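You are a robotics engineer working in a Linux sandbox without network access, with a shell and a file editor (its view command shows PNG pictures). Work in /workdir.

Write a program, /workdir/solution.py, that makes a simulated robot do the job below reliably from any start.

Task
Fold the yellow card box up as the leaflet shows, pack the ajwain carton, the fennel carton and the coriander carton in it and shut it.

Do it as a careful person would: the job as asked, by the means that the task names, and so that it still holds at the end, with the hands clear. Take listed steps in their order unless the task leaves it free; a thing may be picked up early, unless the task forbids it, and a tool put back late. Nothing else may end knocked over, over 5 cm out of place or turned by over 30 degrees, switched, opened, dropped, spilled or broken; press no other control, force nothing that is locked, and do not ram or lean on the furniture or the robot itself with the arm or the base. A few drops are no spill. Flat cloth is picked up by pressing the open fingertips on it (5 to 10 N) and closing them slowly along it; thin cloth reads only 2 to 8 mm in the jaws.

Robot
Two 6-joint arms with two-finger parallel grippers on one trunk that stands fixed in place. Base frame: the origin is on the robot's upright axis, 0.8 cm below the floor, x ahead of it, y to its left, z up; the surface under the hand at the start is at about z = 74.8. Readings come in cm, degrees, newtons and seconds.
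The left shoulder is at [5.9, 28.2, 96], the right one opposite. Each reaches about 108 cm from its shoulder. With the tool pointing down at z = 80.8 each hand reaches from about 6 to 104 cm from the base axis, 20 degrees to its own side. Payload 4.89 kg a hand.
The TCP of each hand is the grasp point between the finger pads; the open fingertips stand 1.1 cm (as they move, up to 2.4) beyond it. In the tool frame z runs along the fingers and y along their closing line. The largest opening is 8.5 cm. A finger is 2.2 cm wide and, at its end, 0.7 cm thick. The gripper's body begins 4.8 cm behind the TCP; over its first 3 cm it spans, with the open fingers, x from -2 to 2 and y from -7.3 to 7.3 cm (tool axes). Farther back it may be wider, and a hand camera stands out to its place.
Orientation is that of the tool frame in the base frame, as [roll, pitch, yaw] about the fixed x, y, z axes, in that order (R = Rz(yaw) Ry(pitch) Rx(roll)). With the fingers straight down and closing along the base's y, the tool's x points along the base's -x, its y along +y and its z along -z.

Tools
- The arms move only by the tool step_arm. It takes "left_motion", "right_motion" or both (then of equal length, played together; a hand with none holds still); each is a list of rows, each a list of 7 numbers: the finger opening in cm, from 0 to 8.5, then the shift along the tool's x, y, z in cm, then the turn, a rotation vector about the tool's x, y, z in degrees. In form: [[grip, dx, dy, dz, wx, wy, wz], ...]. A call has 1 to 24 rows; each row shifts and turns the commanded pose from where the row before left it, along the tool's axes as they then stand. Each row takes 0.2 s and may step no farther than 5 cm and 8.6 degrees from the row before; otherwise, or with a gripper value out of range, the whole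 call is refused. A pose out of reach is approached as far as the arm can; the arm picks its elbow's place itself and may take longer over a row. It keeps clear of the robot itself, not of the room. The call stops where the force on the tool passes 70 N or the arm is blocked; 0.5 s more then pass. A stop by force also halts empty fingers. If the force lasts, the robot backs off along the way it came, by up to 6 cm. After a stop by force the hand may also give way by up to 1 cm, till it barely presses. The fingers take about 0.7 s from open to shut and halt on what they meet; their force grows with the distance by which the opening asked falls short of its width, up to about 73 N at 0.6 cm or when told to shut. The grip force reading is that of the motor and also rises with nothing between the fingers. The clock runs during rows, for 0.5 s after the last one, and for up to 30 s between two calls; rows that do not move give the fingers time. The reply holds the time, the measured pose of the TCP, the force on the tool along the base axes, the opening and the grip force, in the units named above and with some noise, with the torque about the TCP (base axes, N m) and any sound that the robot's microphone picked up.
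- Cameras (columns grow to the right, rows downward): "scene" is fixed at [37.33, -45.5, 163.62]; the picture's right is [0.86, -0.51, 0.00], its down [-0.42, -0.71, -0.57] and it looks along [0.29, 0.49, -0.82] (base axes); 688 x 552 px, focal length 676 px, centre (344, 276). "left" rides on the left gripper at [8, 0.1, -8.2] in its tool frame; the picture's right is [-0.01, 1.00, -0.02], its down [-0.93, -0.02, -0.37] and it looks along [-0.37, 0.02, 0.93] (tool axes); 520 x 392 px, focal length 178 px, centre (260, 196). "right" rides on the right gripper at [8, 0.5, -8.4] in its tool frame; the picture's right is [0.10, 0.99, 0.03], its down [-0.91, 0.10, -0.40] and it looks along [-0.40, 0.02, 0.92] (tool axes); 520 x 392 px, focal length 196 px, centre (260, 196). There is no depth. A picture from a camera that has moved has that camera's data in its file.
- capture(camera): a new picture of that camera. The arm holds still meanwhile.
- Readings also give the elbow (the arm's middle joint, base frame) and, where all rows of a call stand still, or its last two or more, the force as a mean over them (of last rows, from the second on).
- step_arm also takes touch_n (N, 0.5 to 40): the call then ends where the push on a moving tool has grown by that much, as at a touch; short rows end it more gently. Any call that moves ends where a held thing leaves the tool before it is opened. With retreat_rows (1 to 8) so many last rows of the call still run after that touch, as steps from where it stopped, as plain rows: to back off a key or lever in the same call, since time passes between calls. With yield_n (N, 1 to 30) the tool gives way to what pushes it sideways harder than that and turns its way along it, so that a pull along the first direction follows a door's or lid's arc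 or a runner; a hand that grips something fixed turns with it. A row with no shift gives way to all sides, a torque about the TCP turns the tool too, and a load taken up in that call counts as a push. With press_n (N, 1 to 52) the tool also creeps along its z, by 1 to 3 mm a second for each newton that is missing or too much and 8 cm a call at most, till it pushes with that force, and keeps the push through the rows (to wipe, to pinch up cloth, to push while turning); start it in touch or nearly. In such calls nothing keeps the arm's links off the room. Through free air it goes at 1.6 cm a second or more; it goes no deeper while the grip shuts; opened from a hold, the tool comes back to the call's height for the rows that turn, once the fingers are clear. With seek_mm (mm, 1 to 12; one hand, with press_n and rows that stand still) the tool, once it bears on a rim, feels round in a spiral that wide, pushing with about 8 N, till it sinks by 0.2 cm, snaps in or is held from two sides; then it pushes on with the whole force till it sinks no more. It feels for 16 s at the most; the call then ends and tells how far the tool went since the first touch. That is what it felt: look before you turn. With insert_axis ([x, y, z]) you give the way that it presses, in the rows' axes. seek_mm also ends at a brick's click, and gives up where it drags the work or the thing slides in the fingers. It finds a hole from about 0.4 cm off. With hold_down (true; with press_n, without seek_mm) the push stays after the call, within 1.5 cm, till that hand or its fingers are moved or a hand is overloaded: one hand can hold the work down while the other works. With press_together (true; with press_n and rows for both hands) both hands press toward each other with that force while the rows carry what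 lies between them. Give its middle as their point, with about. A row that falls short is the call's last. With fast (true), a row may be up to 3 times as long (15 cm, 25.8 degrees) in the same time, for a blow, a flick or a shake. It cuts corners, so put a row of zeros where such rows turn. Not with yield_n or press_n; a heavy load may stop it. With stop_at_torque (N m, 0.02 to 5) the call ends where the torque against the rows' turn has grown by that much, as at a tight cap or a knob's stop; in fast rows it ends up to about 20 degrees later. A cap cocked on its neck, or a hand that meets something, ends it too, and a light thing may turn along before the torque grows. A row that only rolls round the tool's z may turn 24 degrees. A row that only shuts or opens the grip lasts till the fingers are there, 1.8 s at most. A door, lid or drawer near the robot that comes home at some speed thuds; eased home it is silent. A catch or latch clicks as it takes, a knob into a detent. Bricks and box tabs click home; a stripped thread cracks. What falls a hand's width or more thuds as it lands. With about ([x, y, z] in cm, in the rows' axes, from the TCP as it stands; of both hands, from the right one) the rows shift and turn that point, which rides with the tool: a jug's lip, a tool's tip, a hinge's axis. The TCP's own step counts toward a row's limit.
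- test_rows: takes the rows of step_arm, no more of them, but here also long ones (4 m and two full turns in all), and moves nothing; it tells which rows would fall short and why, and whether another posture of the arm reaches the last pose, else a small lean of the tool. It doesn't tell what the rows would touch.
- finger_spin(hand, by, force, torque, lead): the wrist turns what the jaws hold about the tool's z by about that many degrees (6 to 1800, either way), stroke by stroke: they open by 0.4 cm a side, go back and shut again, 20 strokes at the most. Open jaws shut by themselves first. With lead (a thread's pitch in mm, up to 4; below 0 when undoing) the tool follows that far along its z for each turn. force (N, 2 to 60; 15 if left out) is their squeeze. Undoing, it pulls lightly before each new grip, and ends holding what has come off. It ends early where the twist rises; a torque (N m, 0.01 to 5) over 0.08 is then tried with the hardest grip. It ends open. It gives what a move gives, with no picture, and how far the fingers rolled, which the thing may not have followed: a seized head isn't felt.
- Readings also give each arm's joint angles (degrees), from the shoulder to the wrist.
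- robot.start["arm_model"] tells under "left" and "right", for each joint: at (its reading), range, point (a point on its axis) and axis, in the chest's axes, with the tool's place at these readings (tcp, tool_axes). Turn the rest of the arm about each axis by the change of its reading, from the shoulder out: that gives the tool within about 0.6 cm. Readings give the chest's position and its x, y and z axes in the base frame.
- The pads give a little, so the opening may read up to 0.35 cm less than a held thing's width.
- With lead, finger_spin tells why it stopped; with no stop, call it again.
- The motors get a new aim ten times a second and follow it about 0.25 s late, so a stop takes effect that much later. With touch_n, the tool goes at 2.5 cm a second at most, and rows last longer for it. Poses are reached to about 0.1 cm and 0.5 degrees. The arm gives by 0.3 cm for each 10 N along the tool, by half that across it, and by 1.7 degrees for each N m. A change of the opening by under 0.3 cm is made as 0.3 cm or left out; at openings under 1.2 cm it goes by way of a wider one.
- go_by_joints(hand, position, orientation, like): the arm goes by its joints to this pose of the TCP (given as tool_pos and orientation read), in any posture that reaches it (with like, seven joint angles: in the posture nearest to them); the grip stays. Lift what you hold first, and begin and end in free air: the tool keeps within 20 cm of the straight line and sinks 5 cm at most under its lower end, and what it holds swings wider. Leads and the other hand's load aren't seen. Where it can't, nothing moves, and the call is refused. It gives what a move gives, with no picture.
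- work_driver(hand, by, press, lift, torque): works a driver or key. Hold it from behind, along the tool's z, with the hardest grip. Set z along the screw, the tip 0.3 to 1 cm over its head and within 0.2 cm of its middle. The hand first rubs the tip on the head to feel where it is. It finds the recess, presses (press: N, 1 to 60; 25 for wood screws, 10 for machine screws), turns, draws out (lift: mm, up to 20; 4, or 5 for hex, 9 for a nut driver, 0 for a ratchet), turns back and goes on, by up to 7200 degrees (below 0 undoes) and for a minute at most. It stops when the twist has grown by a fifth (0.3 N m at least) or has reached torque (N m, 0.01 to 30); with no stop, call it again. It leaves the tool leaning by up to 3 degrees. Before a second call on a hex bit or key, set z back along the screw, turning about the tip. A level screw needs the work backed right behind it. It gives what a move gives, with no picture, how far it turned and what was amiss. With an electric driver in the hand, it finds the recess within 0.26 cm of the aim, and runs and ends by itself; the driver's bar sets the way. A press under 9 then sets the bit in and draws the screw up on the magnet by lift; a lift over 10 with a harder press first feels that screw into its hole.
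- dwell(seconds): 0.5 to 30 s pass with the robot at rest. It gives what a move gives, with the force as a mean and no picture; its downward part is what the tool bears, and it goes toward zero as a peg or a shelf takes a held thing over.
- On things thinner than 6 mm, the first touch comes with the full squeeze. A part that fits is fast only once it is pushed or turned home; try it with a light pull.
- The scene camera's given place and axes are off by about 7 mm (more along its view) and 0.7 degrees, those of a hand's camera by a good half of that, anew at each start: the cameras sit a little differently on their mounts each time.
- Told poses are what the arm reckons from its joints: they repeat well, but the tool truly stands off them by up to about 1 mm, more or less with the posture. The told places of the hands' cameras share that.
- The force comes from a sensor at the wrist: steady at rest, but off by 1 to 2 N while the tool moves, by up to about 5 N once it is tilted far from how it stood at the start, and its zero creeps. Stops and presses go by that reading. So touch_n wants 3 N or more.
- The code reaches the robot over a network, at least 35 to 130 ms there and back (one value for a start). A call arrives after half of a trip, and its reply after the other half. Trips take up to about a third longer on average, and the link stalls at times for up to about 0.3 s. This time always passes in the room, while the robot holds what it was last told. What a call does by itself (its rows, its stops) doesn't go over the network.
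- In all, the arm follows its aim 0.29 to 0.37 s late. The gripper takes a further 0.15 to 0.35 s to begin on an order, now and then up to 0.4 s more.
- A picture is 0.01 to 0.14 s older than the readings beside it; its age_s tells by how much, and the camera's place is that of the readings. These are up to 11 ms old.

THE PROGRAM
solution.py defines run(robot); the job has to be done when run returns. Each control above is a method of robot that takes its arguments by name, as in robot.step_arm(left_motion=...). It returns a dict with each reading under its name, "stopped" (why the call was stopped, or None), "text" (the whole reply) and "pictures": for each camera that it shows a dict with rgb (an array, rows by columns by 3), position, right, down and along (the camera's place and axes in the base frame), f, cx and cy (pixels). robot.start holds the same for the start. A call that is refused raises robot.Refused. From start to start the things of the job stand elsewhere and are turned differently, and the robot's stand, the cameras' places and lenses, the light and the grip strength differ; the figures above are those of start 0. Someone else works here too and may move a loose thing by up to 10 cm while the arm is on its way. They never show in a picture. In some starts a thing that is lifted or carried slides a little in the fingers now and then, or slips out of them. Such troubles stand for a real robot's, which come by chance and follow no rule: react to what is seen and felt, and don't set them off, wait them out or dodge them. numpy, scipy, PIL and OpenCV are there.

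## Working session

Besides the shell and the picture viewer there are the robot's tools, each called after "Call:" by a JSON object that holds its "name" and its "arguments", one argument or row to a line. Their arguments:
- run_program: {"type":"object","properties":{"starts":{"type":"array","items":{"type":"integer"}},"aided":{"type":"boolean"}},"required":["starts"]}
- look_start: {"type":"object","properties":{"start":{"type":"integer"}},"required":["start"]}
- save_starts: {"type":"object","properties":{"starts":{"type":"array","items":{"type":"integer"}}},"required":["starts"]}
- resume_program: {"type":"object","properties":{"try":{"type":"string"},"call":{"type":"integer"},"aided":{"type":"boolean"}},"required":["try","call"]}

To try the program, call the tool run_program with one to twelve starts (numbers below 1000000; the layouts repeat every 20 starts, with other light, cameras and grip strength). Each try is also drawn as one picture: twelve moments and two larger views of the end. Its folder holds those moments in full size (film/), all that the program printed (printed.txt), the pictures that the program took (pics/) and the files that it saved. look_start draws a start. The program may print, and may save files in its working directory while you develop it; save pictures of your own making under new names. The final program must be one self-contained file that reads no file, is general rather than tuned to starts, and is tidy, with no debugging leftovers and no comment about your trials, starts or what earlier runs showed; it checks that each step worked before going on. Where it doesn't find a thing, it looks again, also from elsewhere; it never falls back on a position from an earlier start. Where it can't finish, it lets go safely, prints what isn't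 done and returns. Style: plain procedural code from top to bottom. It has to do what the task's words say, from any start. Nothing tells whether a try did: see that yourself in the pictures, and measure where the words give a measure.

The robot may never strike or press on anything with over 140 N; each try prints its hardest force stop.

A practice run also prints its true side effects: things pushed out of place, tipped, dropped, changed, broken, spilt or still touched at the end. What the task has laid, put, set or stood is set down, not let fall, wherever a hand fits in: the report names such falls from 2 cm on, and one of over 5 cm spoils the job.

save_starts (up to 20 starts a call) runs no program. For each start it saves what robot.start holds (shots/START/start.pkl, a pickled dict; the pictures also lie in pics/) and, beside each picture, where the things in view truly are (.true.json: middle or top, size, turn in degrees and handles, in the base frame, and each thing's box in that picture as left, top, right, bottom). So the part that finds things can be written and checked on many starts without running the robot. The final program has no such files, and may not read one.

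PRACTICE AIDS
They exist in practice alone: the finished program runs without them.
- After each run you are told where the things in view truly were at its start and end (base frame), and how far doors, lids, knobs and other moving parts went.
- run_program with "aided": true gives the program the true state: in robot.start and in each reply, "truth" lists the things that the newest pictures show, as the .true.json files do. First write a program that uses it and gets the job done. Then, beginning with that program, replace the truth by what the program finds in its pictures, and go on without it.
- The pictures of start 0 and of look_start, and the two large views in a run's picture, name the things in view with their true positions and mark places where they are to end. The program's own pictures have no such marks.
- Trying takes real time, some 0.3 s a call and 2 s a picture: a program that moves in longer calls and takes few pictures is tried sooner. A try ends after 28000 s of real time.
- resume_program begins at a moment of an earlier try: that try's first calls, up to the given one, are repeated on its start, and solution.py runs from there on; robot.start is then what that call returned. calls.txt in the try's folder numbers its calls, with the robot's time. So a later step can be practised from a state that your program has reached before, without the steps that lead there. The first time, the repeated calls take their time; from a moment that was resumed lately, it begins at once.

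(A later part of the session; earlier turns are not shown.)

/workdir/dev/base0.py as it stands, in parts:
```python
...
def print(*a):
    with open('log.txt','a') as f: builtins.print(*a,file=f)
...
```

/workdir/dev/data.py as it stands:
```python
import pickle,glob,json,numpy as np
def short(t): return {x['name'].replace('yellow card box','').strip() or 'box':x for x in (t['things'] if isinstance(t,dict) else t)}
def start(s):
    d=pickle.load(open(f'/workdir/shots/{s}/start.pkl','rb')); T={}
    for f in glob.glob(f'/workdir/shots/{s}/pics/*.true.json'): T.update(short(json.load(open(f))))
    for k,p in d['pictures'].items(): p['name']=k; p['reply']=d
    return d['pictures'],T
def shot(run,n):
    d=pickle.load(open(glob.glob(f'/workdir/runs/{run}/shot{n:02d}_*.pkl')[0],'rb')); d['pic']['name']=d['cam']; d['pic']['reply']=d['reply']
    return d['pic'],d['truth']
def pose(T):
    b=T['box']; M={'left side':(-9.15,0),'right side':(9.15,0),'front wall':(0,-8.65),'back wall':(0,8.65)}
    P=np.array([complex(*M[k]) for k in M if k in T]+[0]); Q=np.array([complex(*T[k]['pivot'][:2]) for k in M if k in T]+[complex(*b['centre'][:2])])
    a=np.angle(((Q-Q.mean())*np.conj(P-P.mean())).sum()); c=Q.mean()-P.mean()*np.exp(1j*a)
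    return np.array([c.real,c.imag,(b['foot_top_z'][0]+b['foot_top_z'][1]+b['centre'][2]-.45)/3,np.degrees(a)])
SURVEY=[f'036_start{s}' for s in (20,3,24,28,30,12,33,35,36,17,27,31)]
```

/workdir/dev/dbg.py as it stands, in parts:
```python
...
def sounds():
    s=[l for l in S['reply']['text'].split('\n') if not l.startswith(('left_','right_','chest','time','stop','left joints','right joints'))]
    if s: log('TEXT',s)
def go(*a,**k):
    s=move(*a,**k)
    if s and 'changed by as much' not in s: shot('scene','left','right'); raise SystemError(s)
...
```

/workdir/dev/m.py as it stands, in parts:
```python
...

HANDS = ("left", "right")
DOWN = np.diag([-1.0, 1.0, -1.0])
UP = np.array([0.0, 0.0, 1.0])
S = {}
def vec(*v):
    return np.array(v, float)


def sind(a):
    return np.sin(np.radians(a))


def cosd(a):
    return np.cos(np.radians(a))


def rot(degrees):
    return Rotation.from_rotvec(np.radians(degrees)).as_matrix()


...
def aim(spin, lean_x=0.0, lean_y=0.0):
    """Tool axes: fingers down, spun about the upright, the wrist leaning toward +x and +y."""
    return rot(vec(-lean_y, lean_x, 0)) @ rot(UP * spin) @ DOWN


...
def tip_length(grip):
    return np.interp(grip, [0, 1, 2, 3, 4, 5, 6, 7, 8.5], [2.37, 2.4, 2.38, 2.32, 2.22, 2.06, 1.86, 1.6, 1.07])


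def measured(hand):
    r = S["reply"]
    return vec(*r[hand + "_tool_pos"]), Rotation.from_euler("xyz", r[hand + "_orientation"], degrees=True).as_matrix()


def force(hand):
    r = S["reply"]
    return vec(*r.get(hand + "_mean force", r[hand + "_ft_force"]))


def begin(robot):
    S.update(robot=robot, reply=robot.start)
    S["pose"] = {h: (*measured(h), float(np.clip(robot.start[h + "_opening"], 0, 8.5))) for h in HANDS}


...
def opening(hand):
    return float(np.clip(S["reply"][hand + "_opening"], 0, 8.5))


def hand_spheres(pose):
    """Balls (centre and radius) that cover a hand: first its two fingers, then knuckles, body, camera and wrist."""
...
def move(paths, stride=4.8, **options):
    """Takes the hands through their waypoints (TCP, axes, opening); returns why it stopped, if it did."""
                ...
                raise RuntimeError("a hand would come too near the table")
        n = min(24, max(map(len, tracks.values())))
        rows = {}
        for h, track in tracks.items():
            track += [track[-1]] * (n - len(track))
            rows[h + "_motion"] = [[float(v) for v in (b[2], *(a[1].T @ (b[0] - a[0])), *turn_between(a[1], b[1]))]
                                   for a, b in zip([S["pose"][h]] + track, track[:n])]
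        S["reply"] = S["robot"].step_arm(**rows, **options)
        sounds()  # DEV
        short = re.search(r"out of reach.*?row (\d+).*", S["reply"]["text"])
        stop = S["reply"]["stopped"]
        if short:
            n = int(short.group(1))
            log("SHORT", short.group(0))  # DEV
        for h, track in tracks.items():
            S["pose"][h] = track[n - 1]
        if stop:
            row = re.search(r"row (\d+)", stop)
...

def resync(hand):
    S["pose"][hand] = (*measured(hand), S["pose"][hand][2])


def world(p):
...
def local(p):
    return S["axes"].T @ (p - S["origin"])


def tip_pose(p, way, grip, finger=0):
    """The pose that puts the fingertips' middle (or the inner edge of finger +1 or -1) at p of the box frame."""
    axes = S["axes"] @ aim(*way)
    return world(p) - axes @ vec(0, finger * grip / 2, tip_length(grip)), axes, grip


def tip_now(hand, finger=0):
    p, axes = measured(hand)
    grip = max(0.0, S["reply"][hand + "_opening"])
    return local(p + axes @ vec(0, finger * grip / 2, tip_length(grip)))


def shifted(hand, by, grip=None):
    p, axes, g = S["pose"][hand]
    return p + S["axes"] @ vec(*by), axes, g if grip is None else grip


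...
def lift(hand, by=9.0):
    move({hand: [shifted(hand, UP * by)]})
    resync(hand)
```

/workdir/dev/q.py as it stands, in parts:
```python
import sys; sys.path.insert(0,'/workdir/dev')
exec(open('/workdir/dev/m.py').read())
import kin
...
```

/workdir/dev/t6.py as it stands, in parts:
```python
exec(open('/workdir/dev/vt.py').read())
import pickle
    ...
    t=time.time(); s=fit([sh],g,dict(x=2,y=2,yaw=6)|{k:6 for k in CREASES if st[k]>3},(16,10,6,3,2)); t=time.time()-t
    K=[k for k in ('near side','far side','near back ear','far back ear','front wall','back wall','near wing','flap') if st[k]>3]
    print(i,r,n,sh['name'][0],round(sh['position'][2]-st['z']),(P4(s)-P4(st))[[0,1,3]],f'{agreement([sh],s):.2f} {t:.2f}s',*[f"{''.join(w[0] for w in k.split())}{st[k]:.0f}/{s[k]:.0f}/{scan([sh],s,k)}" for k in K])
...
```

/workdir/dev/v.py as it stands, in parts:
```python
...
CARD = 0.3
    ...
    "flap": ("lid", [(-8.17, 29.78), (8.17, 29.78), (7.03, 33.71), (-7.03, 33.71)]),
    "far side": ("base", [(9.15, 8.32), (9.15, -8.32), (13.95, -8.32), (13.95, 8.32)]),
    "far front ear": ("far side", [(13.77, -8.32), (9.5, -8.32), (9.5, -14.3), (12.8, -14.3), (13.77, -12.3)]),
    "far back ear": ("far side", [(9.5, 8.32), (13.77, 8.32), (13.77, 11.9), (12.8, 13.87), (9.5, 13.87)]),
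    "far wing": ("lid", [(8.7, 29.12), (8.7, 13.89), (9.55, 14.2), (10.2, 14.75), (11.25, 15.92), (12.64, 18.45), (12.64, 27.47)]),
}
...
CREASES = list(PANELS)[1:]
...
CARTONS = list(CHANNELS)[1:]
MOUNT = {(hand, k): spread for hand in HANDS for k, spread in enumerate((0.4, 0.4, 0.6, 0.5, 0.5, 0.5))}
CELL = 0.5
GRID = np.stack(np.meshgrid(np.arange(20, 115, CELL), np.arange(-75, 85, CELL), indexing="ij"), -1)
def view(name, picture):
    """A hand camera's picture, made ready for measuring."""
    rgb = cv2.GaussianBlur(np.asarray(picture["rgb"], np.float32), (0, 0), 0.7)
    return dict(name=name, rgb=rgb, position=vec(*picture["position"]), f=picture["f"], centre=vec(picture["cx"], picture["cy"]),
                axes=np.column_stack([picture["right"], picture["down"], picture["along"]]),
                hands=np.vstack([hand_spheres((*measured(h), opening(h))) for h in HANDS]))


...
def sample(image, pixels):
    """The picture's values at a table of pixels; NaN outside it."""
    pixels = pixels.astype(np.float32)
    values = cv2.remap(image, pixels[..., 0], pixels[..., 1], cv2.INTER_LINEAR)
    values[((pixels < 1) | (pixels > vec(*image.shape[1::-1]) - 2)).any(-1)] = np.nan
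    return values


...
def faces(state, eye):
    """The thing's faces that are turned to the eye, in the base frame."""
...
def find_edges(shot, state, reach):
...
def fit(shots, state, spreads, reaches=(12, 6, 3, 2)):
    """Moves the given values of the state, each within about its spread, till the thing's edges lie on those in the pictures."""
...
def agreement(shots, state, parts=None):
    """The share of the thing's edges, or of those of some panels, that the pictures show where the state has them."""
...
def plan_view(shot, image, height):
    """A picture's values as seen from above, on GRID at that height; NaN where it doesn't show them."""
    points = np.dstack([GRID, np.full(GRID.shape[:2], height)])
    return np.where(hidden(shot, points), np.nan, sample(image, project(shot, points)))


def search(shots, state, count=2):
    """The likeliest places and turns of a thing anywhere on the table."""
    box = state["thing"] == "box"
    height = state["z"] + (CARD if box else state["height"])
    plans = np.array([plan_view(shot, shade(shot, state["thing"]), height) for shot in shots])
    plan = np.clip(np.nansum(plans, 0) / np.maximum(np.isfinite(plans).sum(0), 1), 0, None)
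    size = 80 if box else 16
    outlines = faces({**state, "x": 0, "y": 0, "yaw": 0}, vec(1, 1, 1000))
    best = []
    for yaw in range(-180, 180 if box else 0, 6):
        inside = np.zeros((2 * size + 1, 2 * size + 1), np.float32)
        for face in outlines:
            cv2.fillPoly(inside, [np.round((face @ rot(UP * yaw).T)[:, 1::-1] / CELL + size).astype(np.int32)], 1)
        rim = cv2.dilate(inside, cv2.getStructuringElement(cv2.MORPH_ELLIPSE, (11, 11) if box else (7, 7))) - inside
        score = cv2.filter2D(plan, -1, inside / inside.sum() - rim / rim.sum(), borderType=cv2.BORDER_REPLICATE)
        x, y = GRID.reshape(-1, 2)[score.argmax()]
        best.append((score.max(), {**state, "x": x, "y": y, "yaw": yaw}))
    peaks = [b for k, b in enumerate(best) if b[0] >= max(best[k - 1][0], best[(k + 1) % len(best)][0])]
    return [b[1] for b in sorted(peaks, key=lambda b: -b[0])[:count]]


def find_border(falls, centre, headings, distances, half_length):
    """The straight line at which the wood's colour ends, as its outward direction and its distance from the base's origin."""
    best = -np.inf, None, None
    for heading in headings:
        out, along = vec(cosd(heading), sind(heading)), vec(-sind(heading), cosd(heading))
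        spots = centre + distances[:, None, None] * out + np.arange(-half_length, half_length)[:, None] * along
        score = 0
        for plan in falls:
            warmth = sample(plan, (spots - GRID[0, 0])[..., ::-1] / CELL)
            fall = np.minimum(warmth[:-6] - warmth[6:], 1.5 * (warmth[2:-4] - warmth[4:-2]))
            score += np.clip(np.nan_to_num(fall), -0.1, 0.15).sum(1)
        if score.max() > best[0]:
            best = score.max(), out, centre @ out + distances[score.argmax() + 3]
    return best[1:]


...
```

```bash
cd /workdir && mkdir -p old && cp -r dev old/dev1 && python3 - <<'EOF'
s=open('dev/m.py').read()
s=s.replace('''def rot(degrees):''','''def turned(degrees):
    """Places and directions on the table are complex numbers, x + iy."""
    return np.exp(1j * np.radians(degrees))


def rot(degrees):''')
s=s.replace('''def force(hand):
    r = S["reply"]
    return vec(*r.get(hand + "_mean force", r[hand + "_ft_force"]))
''','''def force(hand):
    return vec(*S["reply"][hand + "_ft_force"])
''')
s=s.replace('''    S.update(robot=robot, reply=robot.start)
    S["pose"] = {h: (*measured(h), float(np.clip(robot.start[h + "_opening"], 0, 8.5))) for h in HANDS}
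''','''    S.update(robot=robot, reply=robot.start, events="", mount=dict.fromkeys(MOUNT, 0.0))
    S["pose"] = {h: (*measured(h), opening(h)) for h in HANDS}
    if "arm_model" not in robot.start: return  # DEV
    S["shoulder"] = {h: vec(*robot.start["chest position"]) + robot.start["arm_model"][h]["point"][0] for h in HANDS}
''')
s=s.replace('''        sounds()  # DEV
''','''        S["events"] += S["reply"]["text"]
        sounds()  # DEV
''')
s=s.replace('''def resync(hand):''','''def go(paths, stride=4.8, **options):
    """A move that has to run to its end, or to a touch if one is asked for; returns whether it touched."""
    stop = move(paths, stride, **options)
    if stop and not ("touch_n" in options and "changed by as much" in stop):
        raise RuntimeError("a move was cut short: " + stop)
    return bool(stop)


def wait(seconds):
    S["reply"] = S["robot"].dwell(seconds=seconds)


def resync(hand):''')
s=s.replace('''    move({hand: [shifted(hand, UP * by)]})
    resync(hand)
''','''    resync(hand)
    go({hand: [shifted(hand, UP * by)]})
    resync(hand)
''')
s=s.replace('HANDS = ("left", "right")','HANDS = {"left": 1, "right": -1}')
open('dev/m.py','w').write(s)
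s=open('dev/v.py').read()
s=s[:s.index('def find_border')]
s=s.replace('''        x, y = GRID.reshape(-1, 2)[score.argmax()]
''','''        if not box:
            score[on_table(GRID @ (1, 1j)) < 0] = 0
        x, y = GRID.reshape(-1, 2)[score.argmax()]
''')
s+='''def find_border(plans, centre, headings, distances, length):
    """The straight piece of line at which the wood's colour ends, as its middle and its outward direction."""
    best = -np.inf, None, None
    for out in turned(headings):
        spots = centre + out * (distances[:, None] + 1j * np.arange(-45, 46))
        cells = (np.dstack([spots.real, spots.imag]) - GRID[0, 0])[..., ::-1] / CELL
        falls = 0
        for plan in plans:
            warmth = sample(plan, cells)
            fall = np.minimum(warmth[:-6] - warmth[6:], 1.5 * (warmth[2:-4] - warmth[4:-2]))
            falls += np.clip(np.nan_to_num(fall), -0.1, 0.15)
        score = cv2.blur(falls, (length, 1), borderType=cv2.BORDER_CONSTANT)
        if score.max() > best[0]:
            best = score.max(), spots[3:-3].flat[score.argmax()], out
    return best[1:]


def place(state):
    return complex(state["x"], state["y"])


def survey_table(shots):
    """Finds the table's front edge, its right end and the foot of the leaflet."""
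    centre, turn = place(S["box"]), turned(S["box"]["yaw"])
    covered = beside_blank((GRID @ (1, 1j) - centre) / turn) < 1
    plans = []
    for shot in shots:
        red, blue = shot["rgb"][..., 0], shot["rgb"][..., 2]
        plans.append(np.where(covered, np.nan, plan_view(shot, (red - blue) / (red + blue + 60), S["box"]["z"])))
    S["front"] = find_border(plans, 60 + 5j, np.arange(155, 206), np.arange(-10, 36, CELL), 81)
    heading = np.angle(-S["front"][1], deg=True)
    S["leaflet"] = find_border(plans, centre + 7j * turn, heading + np.arange(-20, 21), np.arange(8, 55, CELL), 43)
    S["end"] = find_border(plans, 70, heading + np.arange(-92, -87), np.arange(15, 72, CELL), 51)


def beside_blank(spots):
    """How far spots of the box frame lie outside the flat blank."""
    return np.minimum(np.maximum(abs(spots.real) - 13.95, abs(spots.imag - 7.4) - 21.7),
                      np.maximum(abs(spots.real) - 8.85, abs(spots.imag - 7.3) - 26.4))


def on_table(spots):
    """How far spots lie inside the table's edges."""
    return np.minimum(*(((middle - spots) / out).real for middle, out in (S["front"], S["end"])))


def leaflet_gap(spots, height=0.0):
    """How far points lie from the leaflet, which leans back from its foot."""
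    behind = (spots - S["leaflet"][0]) / S["leaflet"][1]
    return np.maximum(height * cosd(54) - behind.real * sind(54), np.maximum(abs(behind.imag) - 21.5, height - 27))


def evidence(shots, state):
    """The edge points that the pictures bear out, less a share of those that they should."""
    found = [find_edges(shot, state, 3) for shot in shots]
    return sum((trust * np.exp(-(off / 2) ** 2) - 0.3).sum() for *_, trust, off, _ in found)


def best_fit(shots, guesses, spreads):
    return max((fit(shots, guess, spreads, (16, 10, 6, 3, 2)) for guess in guesses), key=lambda state: evidence(shots, state))


def nudged(state, shift, turn=0):
    return {**state, "x": state["x"] + shift.real, "y": state["y"] + shift.imag, "yaw": state["yaw"] + turn}


def pictures(*hands):
    wait(0.5)
    return [view(hand, grab(hand)) for hand in hands]  # DEV
    return [view(hand, S["robot"].capture(camera=hand)["pictures"][hand]) for hand in hands]


def set_box(state):
    S["mount"].update({key: state.pop(key) for key in MOUNT if key in state})
    state["yaw"] = np.angle(turned(state["yaw"]), deg=True)
    S.update(box=state, origin=vec(state["x"], state["y"], state["z"]), axes=rot(UP * state["yaw"]))


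def locate_box(shots, loose={}):
    """Brings the box's place, and the values named as loose, up to date; returns whether the pictures show it."""
    spreads = {"x": 2, "y": 2, "yaw": 6, **loose}
    before = S["box"]  # DEV
    box = fit(shots, S["box"], spreads, (10, 6, 3, 2))
    if agreement(shots, box) < 0.45:
        shifts = [0j, *(5 * turned(np.arange(0, 360, 60))), *(9 * turned(np.arange(15, 360, 30)))]
        nearby = [nudged(S["box"], shift, turn) for shift in shifts for turn in (-18, 0, 18)]
        box = best_fit(shots, [box] + search(shots, S["box"]) + nearby * (S["box"]["near side"] > 10), spreads)
    note(shots, before, box, loose)  # DEV
    if agreement(shots, box) < 0.3:
        return False
    set_box(box)
    return True


def locate_carton(shots, name):
    """Brings a carton's place and size up to date; returns whether the pictures show it."""
    carton = search(shots, dict(thing=name, z=S["box"]["z"], length=9.6, width=4.0, height=2.2), 1)[0]
    carton["z"] += CARD * (abs(place(carton) - place(S["box"])) < 9)
    guesses = [nudged(carton, along * turned(carton["yaw"])) for along in (-1.6, 0, 1.6)]
    spreads = dict(x=1, y=1, yaw=8, length=0.6, width=0.3, height=0.1)
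    carton = best_fit(shots, guesses, spreads)
    if agreement(shots, carton) < 0.6:
        carton = best_fit(shots, [carton] + [{**guess, "width": 2.2, "height": 4.0} for guess in guesses], spreads)
    note(shots, guesses[1], carton, {})  # DEV
    if agreement(shots, carton) < 0.5:
        return False
    S["cartons"][name] = carton
    return True
'''
open('dev/v.py','w').write(s)
EOF
cat > dev/p.py <<'EOF'


def lookout(hand, ahead=58, aside=38, spin=0):
    return vec(ahead, HANDS[hand] * aside, S["box"]["z"] + 32), aim(HANDS[hand] * spin), 8.5


def seek_box(loose={}):
    """Looks for the box from high up, from one place after another."""
    for ahead, aside, spin in ((58, 32, 0), (60, 24, -70), (68, 45, -30), (48, 30, 30)):
        go({hand: [lookout(hand, ahead, aside, spin)] for hand in HANDS})
        if locate_box(pictures(*HANDS), loose):
            return
    raise RuntimeError("the box is not to be seen")


def seek_carton(name):
    for ahead, aside, spin in ((64, 12, -70), (48, 25, 0), (72, 30, 40), (62, -8, -90), (56, 40, -110)):
        go({"left": [lookout("left", 55, 55)], "right": [lookout("right", ahead, aside, spin)]})
        if locate_carton(pictures("right"), name):
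            return
    raise RuntimeError(f"the {name} carton is not to be seen")


def survey():
    """Finds the blank, the table's height and edges, the leaflet and the cartons, and how the cameras sit."""
    set_box(dict(thing="box", x=65, y=10, z=74.0, yaw=0, **dict.fromkeys(CREASES, 0.0)))
    shots = [view(hand, S["robot"].start["pictures"][hand]) for hand in HANDS]
    for left, right in (((60, 40, 0), (50, 26, 0)), ((58, 28, -70), (64, 16, -70))):
        go({"left": [lookout("left", *left)], "right": [lookout("right", *right)]})
        shots += pictures(*HANDS)
    set_box(best_fit(shots, search(shots, S["box"]), dict(x=3, y=3, z=2, yaw=6)))
    if not locate_box(shots, {"z": 1, **MOUNT}):
        seek_box({"z": 2})
    hand, other = sorted(HANDS, key=lambda h: np.linalg.norm(S["shoulder"][h] - S["origin"]))
    above = lambda z: tip_pose((0, 3, z), (-S["box"]["yaw"] - 50 * HANDS[hand], 0, 0), 4)
    go({hand: [above(12), above(2.5)], other: [lookout(other)]})
    if not go({hand: [above(-2)]}, 0.2, touch_n=4):
        raise RuntimeError("the table is not where it was seen")
    set_box({**S["box"], "z": S["box"]["z"] + tip_now(hand)[2] - CARD})
    set_box(fit(shots, S["box"], {"x": 2, "y": 2, "yaw": 6, **MOUNT}, (8, 5, 3, 2, 2)))
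    go({hand: [above(15), lookout(hand)]})
    survey_table(shots)
    S["cartons"] = {}
    for name in CARTONS:
        if not locate_carton(shots[1::2], name):
            seek_carton(name)
    if not locate_box(pictures(*HANDS)):
        seek_box()


def slack(hand, pose, shift=0j, turn=1 + 0j):
    """What a pose leaves to spare of the arm's reach and of the gap to the leaflet, once it is turned and shifted on the table."""
    p, axes, _ = pose
    shoulder, along = S["shoulder"][hand], complex(*axes[:2, 2]) * turn
    wrist = shift + turn * complex(*p[:2]) - 24.2 * along - complex(*shoulder[:2])
    ahead = np.sqrt(np.maximum(abs(wrist) ** 2 - 13.4 ** 2, 1))
    heading = wrist / (ahead - 13.4j * HANDS[hand])
    last_link = -axes[2, 2] + 1j * (along / heading).real
    stretch = abs(ahead + 1j * (p[2] - 24.2 * axes[2, 2] - shoulder[2]) - 10 * last_link / abs(last_link))
    gaps = [leaflet_gap(shift + turn * complex(x, y), z - S["box"]["z"]) - radius for x, y, z, radius in hand_spheres(pose)]
    return np.min([81 - stretch] + gaps, 0)


def carton_pose(carton, way, height, grip):
    """The pose with the fingertips on either side of a carton, that high above its foot."""
    axes = aim(*way)
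    return vec(carton["x"], carton["y"], carton["z"] + height) - axes[:, 2] * tip_length(carton["width"]), axes, grip


def carton_outline(carton):
    corners = np.outer((1, -1), carton["length"] * vec(-0.5, 0, 0.5) + 0.5j * carton["width"]).ravel()
    return place(carton) + turned(carton["yaw"]) * corners


def choose_grasp(carton):
    options = []
    for hand, side in HANDS.items():
        toward = turned(np.angle(complex(*S["shoulder"][hand][:2]) - place(carton), deg=True))
        for spin in np.arange((carton["yaw"] + 130) % 180 - 130, 130, 180):
            for lean in (0, 4, 8, 12):
                way = (spin, lean * toward.real, lean * toward.imag)
                spare = min(slack(hand, carton_pose(carton, way, height, carton["width"] + 1.4)) for height in (0.8, 8))
                options.append((min(spare, 0.8) - 0.04 * lean - 0.001 * abs(spin + 40 * side) - 0.2 * side, hand, way))
    return max(options)[1:]


def make_room(hand, spots):
    """A pose for the other hand that is out of the way while this one works at those spots."""
    other = "left" if hand == "right" else "right"
    return {other: [lookout(other, 55, max(40, max(np.imag(spots) * HANDS[other]) + 38))]}


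def squeeze():
    return S["reply"][S["carrier"] + "_finger_force"]


def pick_carton(name):
    """Takes hold of a carton, closing in small steps till it is just felt; returns whether that worked."""
    carton = S["cartons"][name]
    hand, way = choose_grasp(carton)
    S["carrier"] = hand
    hover = carton_pose(carton, way, 8, 8.5)
    high = hover[0] + UP * 10 + 0.05 * (S["shoulder"][hand] - hover[0]), *hover[1:]
    far = np.linalg.norm(hover[0] - S["pose"][hand][0]) > 12
    go({hand: [high] * int(far) + [hover], **make_room(hand, [place(carton)])})
    if not locate_carton(pictures(hand), name):
        go({hand: [high]})
        seek_carton(name)
        return False
    seen = S["cartons"][name]
    twist = (seen["yaw"] - way[0] + 90) % 180 - 90
    if abs(place(seen) - place(carton)) > 2 or abs(twist) > 12:
        return False
    at = lambda height, grip: carton_pose(seen, (way[0] + twist, *way[1:]), height, grip)
    wide = seen["width"] + 1.2
    go({hand: [at(8, wide), at(seen["height"] + 0.8, wide)]})
    shots = pictures(hand)
    log("  near", name, round(agreement(shots, fit(shots, seen, dict(x=0.3, y=0.3, z=0.2, yaw=2), (10, 6, 3))), 2))  # DEV
    if agreement(shots, fit(shots, seen, dict(x=0.3, y=0.3, z=0.2, yaw=2), (10, 6, 3))) > 0.25:
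        if not go({hand: [at(0.8, wide)]}, 0.5, touch_n=4):
            for grip in min(seen["width"], S.get("felt", 8) + 0.04) - np.arange(0, 0.5, 0.04):
                go({hand: [at(0.8, grip + 0.45), at(0.8, grip)]})
                log(f"  grip {grip:.2f} {squeeze()}")  # DEV
                if squeeze() > 1.5:
                    S["felt"] = max(grip, S.get("felt", 0))
                    return True
    go({hand: [shifted(hand, (0, 0, 0), wide), at(8, wide)]})
    return False


def move_carton(name, spot, spin, into_box=False):
    """Sets a carton down at a spot, its length along the given spin of the hand, and makes sure that it lies there."""
    for _ in range(7):
        if not pick_carton(name):
            continue
        hand, carton = S["carrier"], S["cartons"][name]
        grip, S["events"] = S["pose"][hand][2], ""
        there = {**carton, "x": spot.real, "y": spot.imag, "z": S["box"]["z"] + CARD * into_box}
        at = lambda height, wider=0, shift=0j: carton_pose(nudged(there, shift), (spin, 0, 0), height, grip + wider)
        if not into_box:
            path = [shifted(hand, UP * 3.3), at(4.1)]
        elif abs(place(carton) - place(S["box"])) < 19 or local(vec(carton["x"], carton["y"], 0))[1] > -14:
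            path = [shifted(hand, UP * 6), at(6.5)]
        else:
            path = [shifted(hand, UP * 3.3), at(3.8, 0, -17 * turned(spin)), at(6.5, 0, -16 * turned(spin)), at(6.5)]
        go({hand: path}, 2.5)
        log(f"  carried {squeeze()}")  # DEV
        if "held thing left" not in S["events"]:
            go({hand: [at(0.8)]}, 0.5, touch_n=4)
        go({hand: [shifted(hand, (0, 0, 0), grip + 0.6), at(7, 0.6), at(13, 8.5 - grip)]})
        if not locate_carton(pictures(hand), name):
            seek_carton(name)
        miss = (place(S["cartons"][name]) - spot) / turned(spin)
        if abs(miss.real) < 1.5 and abs(miss.imag) < 0.6 and abs(sind(S["cartons"][name]["yaw"] - spin)) < 0.15:
            return
    raise RuntimeError(f"the {name} carton could not be set down in its place")


def room(needs, centre, turn):
    """What the box would leave to spare at other places: for the hands' poses, and for spots that have to be on the table."""
    poses, spots = needs
    by = turn / turned(S["box"]["yaw"])
    spare = [slack(hand, pose, centre - by * place(S["box"]), by) for hand, pose in poses]
    spare += [measure(centre + turn * spot) for spot in spots for measure in (on_table, leaflet_gap)]
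    return np.min(spare + [(18 - abs(np.angle(turn, deg=True))) / 2, centre.imag + 4], 0)


def carton_room(centre, turn, names=CARTONS):
    return np.min([beside_blank((spot - centre) / turn) for name in names for spot in carton_outline(S["cartons"][name])], 0)


def best_place(needs, worth):
    """The place and turn for the box with enough to spare and the least way to go; worth weighs its gap to the cartons."""
    x, y, yaw = (v.ravel() for v in np.mgrid[50:85:0.5, -5:30:1.0, -16:17:2.0])
    centre, turn = x + 1j * y, turned(yaw)
    way = abs(centre - place(S["box"])) + 15 * abs(turn - turned(S["box"]["yaw"]))
    k = np.argmax(np.minimum(room(needs, centre, turn), 3) + worth * np.clip(carton_room(centre, turn), -8, 5) - 0.02 * way)
    return centre[k], turn[k]


def park_carton(name, centre, turn):
    """Puts a carton where it is clear of the blank, as that lies now and as it is to lie."""
    spots = GRID[::2, ::2].reshape(-1, 2) @ (1, 1j)
    clear = np.minimum(beside_blank((spots - centre) / turn) - 3, beside_blank((spots - place(S["box"])) / turned(S["box"]["yaw"])))
    spare = [on_table(spots) - 7, leaflet_gap(spots) - 12, clear - 7]
    spare += [abs(spots - spot) - 7.5 for other in CARTONS if other != name for spot in carton_outline(S["cartons"][other])]
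    for hand in ("right", choose_grasp(S["cartons"][name])[0]):
        spare.append(23 - abs(abs(spots - complex(*S["shoulder"][hand][:2])) - 62))
    score = 10 * np.minimum(np.min(spare, 0), 0) + np.minimum(clear, 20) - 0.1 * abs(spots - centre + 30j) - 10 * (spots.imag > centre.imag)
    move_carton(name, spots[score.argmax()], np.angle(-S["front"][1], deg=True))


def push_arcs():
    """Pushes with two fingertips on an edge, which the blank follows without slipping: the spot and inward direction
    of the edge, and the shift and turn of the box frame along the way."""
    edges = [(-19.05j, 1j), (33.71j, -1j)]
    edges += [(complex(side * x, y), -side) for side in (1, -1) for x, y in ((13.9, -8), (13.95, -1), (13.9, 6.5), (12.64, 23))]
    middle, gyration, travel = 6.5j, 15, np.r_[0:8:1.0, 8:29:2.0]
    rows = [(spot, inward, inward * turned(slant), spot + 1j * inward * offset - middle)
            for spot, inward in edges for slant in (-12, 0, 12) for offset in (-2.5, 0, 2.5)]
    spot, inward, way, arm = np.array(rows).T[..., None]
    angle = (np.conj(arm) * way).imag / gyration ** 2 * travel
    turn = np.exp(1j * angle)
    return spot, inward, middle + way * travel * np.exp(0.5j * angle) * np.sinc(angle / 2 / np.pi) - turn * middle, turn


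def blank_room(centre, turn):
    """How far the sliding blank is from the leaflet, the cartons and from tipping off the table."""
    corners = [complex(side * x, y) for side in (1, -1) for x, y in ((8.8, -19), (13.8, -14), (14, 12), (12.7, 28), (7, 33.7))]
    foot, out = S["leaflet"]
    spare = [leaflet_gap(centre + turn * corner) for corner in corners]
    spare += [beside_blank((foot + end * out - centre) / turn) for end in (-21.5j, 21.5j)]
    middle = centre + 6.5j * turn
    return np.min(spare + [carton_room(centre, turn), on_table(middle) - 6, 25 - ((middle - foot) / out).imag], 0)


def pusher_fits(spot, across):
    """For each hand, whether it can stand at the spots with its fingers spread along the given direction."""
    spare = []
    for side in (across, -across):
        finger = spot + 4 * side
        spare += [on_table(finger) - 2, leaflet_gap(finger) - 2, leaflet_gap(spot + 7 * side, 4) - 3]
        spare += [abs(finger - p) - 3.5 for carton in S["cartons"].values() for p in carton_outline(carton)]
    return [(np.min(spare, 0) > 0) & (abs(abs(spot - complex(*S["shoulder"][hand][:2])) - 61) < 28.5) for hand in HANDS]


def plan_push(needs, goal, goal_turn):
    """The first of a short series of pushes to a place with enough room: the hand and its spots and spins; None if there is none."""
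    spot, inward, shift, twist = push_arcs()
    start, start_turn = place(S["box"]), turned(S["box"]["yaw"])
    enough, margin = min(room(needs, goal, goal_turn), 3) - 0.8, min(blank_room(start, start_turn) - 0.1, 1)
    beam = [(start, start_turn, None)]
    for _ in range(8):
        centre, turn = (np.array([node[k] for node in beam])[:, None, None] for k in (0, 1))
        centre, turn = centre + turn * shift, turn * twist
        fits = np.array(pusher_fits(centre + turn * (spot - 1.4 * inward), 1j * inward * turn)) & (blank_room(centre, turn) > margin)
        fits = np.logical_and.accumulate(fits, -1)
        nodes = np.argwhere(fits.any(0))
        centre, turn = centre[fits.any(0)], turn[fits.any(0)]
        spare = np.minimum(room(needs, centre, turn), carton_room(centre, turn) - 1.5)
        cost = abs(centre - goal + 6.5j * (turn - goal_turn)) + 25 * abs(np.angle(turn / goal_turn))
        cost = np.where(spare > enough, 0.02 * nodes[:, 2] - 10 - np.minimum(spare, 3.5), cost)
        order = np.argsort(cost)
        cells = np.round(centre[order] / 4) + 1000 * np.round(np.angle(turn[order]) / 0.2)
        chosen = order[np.sort(np.unique(cells, return_index=True)[1])[:60]]
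        beam = [(centre[k], turn[k], beam[parent][2] or (arc, step, fits[:, parent, arc, step]))
                for k, (parent, arc, step) in zip(chosen, nodes[chosen])]
        if not beam:
            return None
        if cost.min() < 0:
            arc, step, able = beam[0][2]
            turns = start_turn * twist[arc, :step + 1]
            spots = start + start_turn * shift[arc, :step + 1] + turns * (spot[arc] - 1.1 * inward[arc])
            hand = max(np.array(list(HANDS))[able], key=lambda h: HANDS[h] * (spots.imag.mean() - 5))
            S["depth"] = _ + 1  # DEV
            S["planned"] = start + start_turn * shift[arc, step], turns[-1]  # DEV
            return str(hand), spots, turns * inward[arc]
    return None


def push_blank(hand, spots, inward):
    spins = np.degrees(np.unwrap(np.angle(inward)))
    spins -= 180 * np.round(spins.mean() / 180)
    at = lambda spot, spin, z: (vec(spot.real, spot.imag, S["box"]["z"] + z + tip_length(7)), aim(spin), 7)
    first, last = spots[0] - 0.7 * inward[0], spots[-1] - 0.4 * inward[-1]
    home = 0.06 * (complex(*S["shoulder"][hand][:2]) - spots)
    go({hand: [at(first + home[0], spins[0], 16), at(first, spins[0], 6)], **make_room(hand, spots)})
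    before = S["box"]
    if not locate_box(pictures(*HANDS)) or abs(place(S["box"]) - place(before)) + abs(S["box"]["yaw"] - before["yaw"]) / 4 < 1.5:
        go({hand: [at(first, spins[0], 1)]})
        go({hand: [at(first, spins[0], -0.5)]}, 0.25, touch_n=3)
        go({hand: [at(spot, spin, tip_now(hand)[2]) for spot, spin in zip(spots, spins)]}, 1.5, press_n=4)
        resync(hand)
        go({hand: [at(last, spins[-1], 0.3), at(last, spins[-1], 6), at(last + home[-1], spins[-1], 16)]})
        log("  planned", np.round(S["planned"][0], 1), round(np.angle(S["planned"][1], deg=True)), S["depth"], hand)  # DEV


def place_blank():
    """Slides the blank to where both hands can work on it, after moving cartons that lie in the way."""
    for _ in range(16):
        needs = blank_needs()
        goal = best_place(needs, 0.03)
        here = place(S["box"]), turned(S["box"]["yaw"])
        placed = room(needs, *here) > min(room(needs, *goal), 3) - 1.6
        log("  room", np.round(room(needs, *here), 1), np.round(room(needs, *goal), 1), goal[0], round(np.angle(goal[1], deg=True)))  # DEV
        in_way = [name for name in CARTONS if carton_room(*(here if placed else goal), [name]) < (2.5 if placed else 4.5)]
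        if in_way:
            park_carton(in_way[0], *(here if placed else goal))
        elif placed:
            return
        else:
            push = plan_push(needs, *goal)
            if push:
                push_blank(*push)
            else:
                park_carton(min(CARTONS, key=lambda name: carton_room(*here, [name])), *goal)
        seek_box()
    raise RuntimeError("the blank could not be brought within reach")
EOF
cat > dev/needs.py <<'EOF'


def blank_needs():
    poses = [("left", tip_pose((14.6, 0, 0), (-90, 3.2, 0), 7.5, 1)), ("left", tip_pose((14.6, 0, 8), (-90, 3.2, 0), 7.5, 1)),
             ("left", tip_pose((14.8, 5.5, 0.7), (-90, 12, 0), 4, 1)), ("left", tip_pose((15.3, 5.5, 3.8), (-90, 12, 0), 4, 1)),
             ("right", tip_pose((10.3, -12.3, 8), (90, 8, 0), 4.5)), ("right", tip_pose((6.9, -5.2, 2.3), (-52, 8, 0), 1))]
    return poses, [-14.7, -20.5j, -9 + 28j, 13 + 28j, 14 - 13j]
EOF
cat > dev/vt.py <<'EOF'
import sys,time,pickle,glob; sys.path.insert(0,'/workdir/dev')
import data
log=note=lambda *a:None
for f in 'm v p'.split(): exec(compile(open(f'/workdir/dev/{f}.py').read(),f'/workdir/dev/{f}.py','exec'))
np.set_printoptions(suppress=True,linewidth=200,precision=2)
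def reset(): S['mount']={k:0. for k in MOUNT}
reset()
FLAT=dict(thing='box',x=0,y=0,z=74.,yaw=0,**{k:0. for k in CREASES})
S['shoulder']={'left':vec(6,42,96),'right':vec(6,-42,96)}
def V(p): S['reply']=p['reply']; return view(p['name'],p)
P4=lambda s:vec(s['x'],s['y'],s['z'],s['yaw'])
def err(s,T): e=P4(s)-data.pose(T); e[3]=(e[3]+180)%360-180; return e
NAMES={'far side':'right side','near side':'left side','flap':'lid flap','far wing':'right lid wing','near wing':'left lid wing'}
def tname(k): return NAMES.get(k,k.replace('far','right').replace('near','left'))
def draw(shot,states,k=2):
    im=cv2.resize(np.clip(shot['rgb'][:,:,::-1],0,255).astype(np.uint8),None,fx=k,fy=k,interpolation=cv2.INTER_CUBIC)
    for st in states:
        w,t,n,trust,off,face=find_edges(shot,st,3)
        for p,tr,o in zip(t-off[:,None]*n,trust,off): cv2.circle(im,tuple((((p+.5)*k-.5)*16).astype(int).tolist()),20,(0,255,0) if tr*(abs(o)<1.3)>.5 else (255,0,255),-1,cv2.LINE_AA,4)
    return im
def sheet(ims,k=2):
    while len(ims)%k: ims.append(ims[0]*0)
    cv2.imwrite('/workdir/v/a.png',np.vstack([np.hstack(ims[i:i+k]) for i in range(0,len(ims),k)]))
EOF
cat > dev/t7.py <<'EOF'
exec(open('/workdir/dev/vt.py').read()); exec(open('/workdir/dev/needs.py').read())
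import warnings; warnings.simplefilter('ignore')
rng=np.random.default_rng(0); ims=[]
PX=lambda w:(int((85-w.imag)*2.5),int((115-w.real)*2.5))
def outline(col):
    pts=np.array([PX(complex(*p[:2])) for f in faces(S['box'],vec(0,0,1000)) for p in f]); cv2.polylines(im,[cv2.convexHull(pts)],True,col,1,cv2.LINE_AA)
def push_blank(hand,spots,inward):
    c,e=S['planned']; c+=complex(*rng.normal(size=2))*.4; out.append(f"{hand[0]}{S['depth']}:{len(spots)}")
    cv2.polylines(im,[np.array([PX(w) for w in spots])],False,(255,255,255),2)
    set_box({**S['box'],'x':c.real,'y':c.imag,'yaw':np.angle(e,deg=True)+rng.normal()*1.5}); outline((255,255,0))
def move_carton(name,spot,spin):
    out.append(f'park {name} {choose_grasp(S["cartons"][name])[0]}'); cv2.arrowedLine(im,PX(place(S['cartons'][name])),PX(spot),(0,0,255),1); S['cartons'][name].update(x=spot.real,y=spot.imag,yaw=spin)
def seek_box(): pass
for s in range(20):
    reset(); r=[r for r in data.SURVEY if int(r[9:])%20==s]
    P,T=data.start(s); sh=[V(P[h]) for h in HANDS]
    if r: sh=[V(data.shot(r[0],n)[0]) for n in range(1,7)]; T|=data.shot(r[0],1)[1]
    x,y,z,yaw=data.pose(T); set_box(fit(sh,dict(FLAT,x=x,y=y,z=z,yaw=yaw),MOUNT)); survey_table(sh)
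    S['cartons']={k:dict(zip(('x','y','z','yaw','length','width','height'),(*T[k+' carton']['centre'][:2],z,T[k+' carton']['yaw'],*T[k+' carton']['size']))) for k in CARTONS}
    im=np.nan_to_num(np.nanmedian([np.dstack([plan_view(q,q['rgb'][...,k].copy(),z) for k in (2,1,0)]) for q in sh],axis=0)).astype(np.uint8)
    im=cv2.resize(im[::-1,::-1],None,fx=1.25,fy=1.25)
    for k,l in (('front',40),('leaflet',21),('end',25)): cv2.line(im,PX(S[k][0]+1j*l*S[k][1]),PX(S[k][0]-1j*l*S[k][1]),(0,255,0))
    out=[]; t=time.time()
    try: place_blank()
    except RuntimeError as e: out.append(e)
    outline((255,0,255)); cv2.putText(im,str(s),(5,25),0,.8,(0,0,255),2); ims.append(im)
    print(s,*out,P4(S['box']).round()[[0,1,3]],round(room(blank_needs(),place(S['box']),turned(S['box']['yaw'])),1),[(g[0][0],round(np.hypot(*g[1][1:]))) for g in map(choose_grasp,S['cartons'].values())],f'{time.time()-t:.1f}s')
sheet(ims,5)
EOF
python3 dev/t7.py
```

```text
0 [ 68.  11. -12.] 3.0 [('r', 0), ('r', 0), ('r', 0)] 0.1s
1 [62.  1. -3.] 2.4 [('r', 0), ('r', 0), ('r', 0)] 0.1s
2 park fennel right park coriander right [67.  8.  4.] 2.6 [('r', 0), ('r', 0), ('r', 0)] 0.2s
3 park ajwain right park fennel right l2:8 l1:4 [72. 10. -1.] 1.4 [('r', 0), ('r', 0), ('r', 0)] 0.4s
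4 park ajwain right l5:2 l5:5 l4:6 park fennel right r3:2 l3:8 l2:6 l1:6 [63. 12.  9.] 4.6 [('r', 0), ('r', 0), ('r', 0)] 1.7s
5 park ajwain right park fennel right l1:10 [64. 22. -7.] 1.9 [('r', 0), ('r', 0), ('r', 4)] 0.2s
6 r2:10 l1:4 [63. 16. -9.] 4.1 [('r', 0), ('r', 0), ('r', 0)] 0.2s
7 l1:6 [66.  9.  8.] 3.9 [('r', 0), ('r', 0), ('r', 0)] 0.1s
8 park coriander right l3:18 l3:11 l2:9 l1:2 [57. 24. 13.] 2.7 [('r', 0), ('r', 0), ('r', 0)] 0.8s
9 l3:2 park ajwain right l2:3 l1:5 [ 68.   7. -11.] 3.0 [('r', 0), ('r', 0), ('r', 0)] 0.8s
10 park ajwain right park fennel right park coriander right l2:10 l1:18 [71. 11. -6.] 2.5 [('r', 0), ('r', 0), ('r', 0)] 0.4s
11 park ajwain right park fennel right l8:13 r8:11 park coriander right park coriander right park coriander right park coriander right park coriander right park coriander right park coriander right park coriander right park coriander right park coriander right park coriander right park coriander right the blank could not be brought within reach [ 43.  10. -75.] -28.7 [('r', 0), ('r', 0), ('r', 0)] 8.7s
12 [69.  9. -5.] 1.5 [('r', 0), ('r', 0), ('r', 0)] 0.1s
13 park coriander right l2:5 [ 60.  22. -13.] 1.7 [('r', 0), ('r', 0), ('r', 0)] 0.3s
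14 l4:6 l3:12 l2:9 l1:3 [67. 16. -7.] 3.9 [('r', 0), ('r', 0), ('r', 0)] 0.8s
15 l2:5 l1:6 [64. 15.  8.] 3.3 [('r', 0), ('r', 0), ('r', 0)] 0.3s
16 park ajwain right park coriander right l2:14 l1:6 [71. 13. -9.] 2.0 [('r', 0), ('r', 0), ('r', 0)] 0.4s
17 r2:15 l1:4 [70. 12. -7.] 3.6 [('r', 0), ('r', 0), ('r', 0)] 0.2s
18 park coriander right l1:4 [70.  5.  7.] 2.7 [('r', 0), ('r', 0), ('r', 0)] 0.2s
19 park ajwain right park fennel right park coriander right l2:13 l1:3 [71.  7.  4.] 2.6 [('r', 0), ('r', 0), ('r', 0)] 0.5s
```

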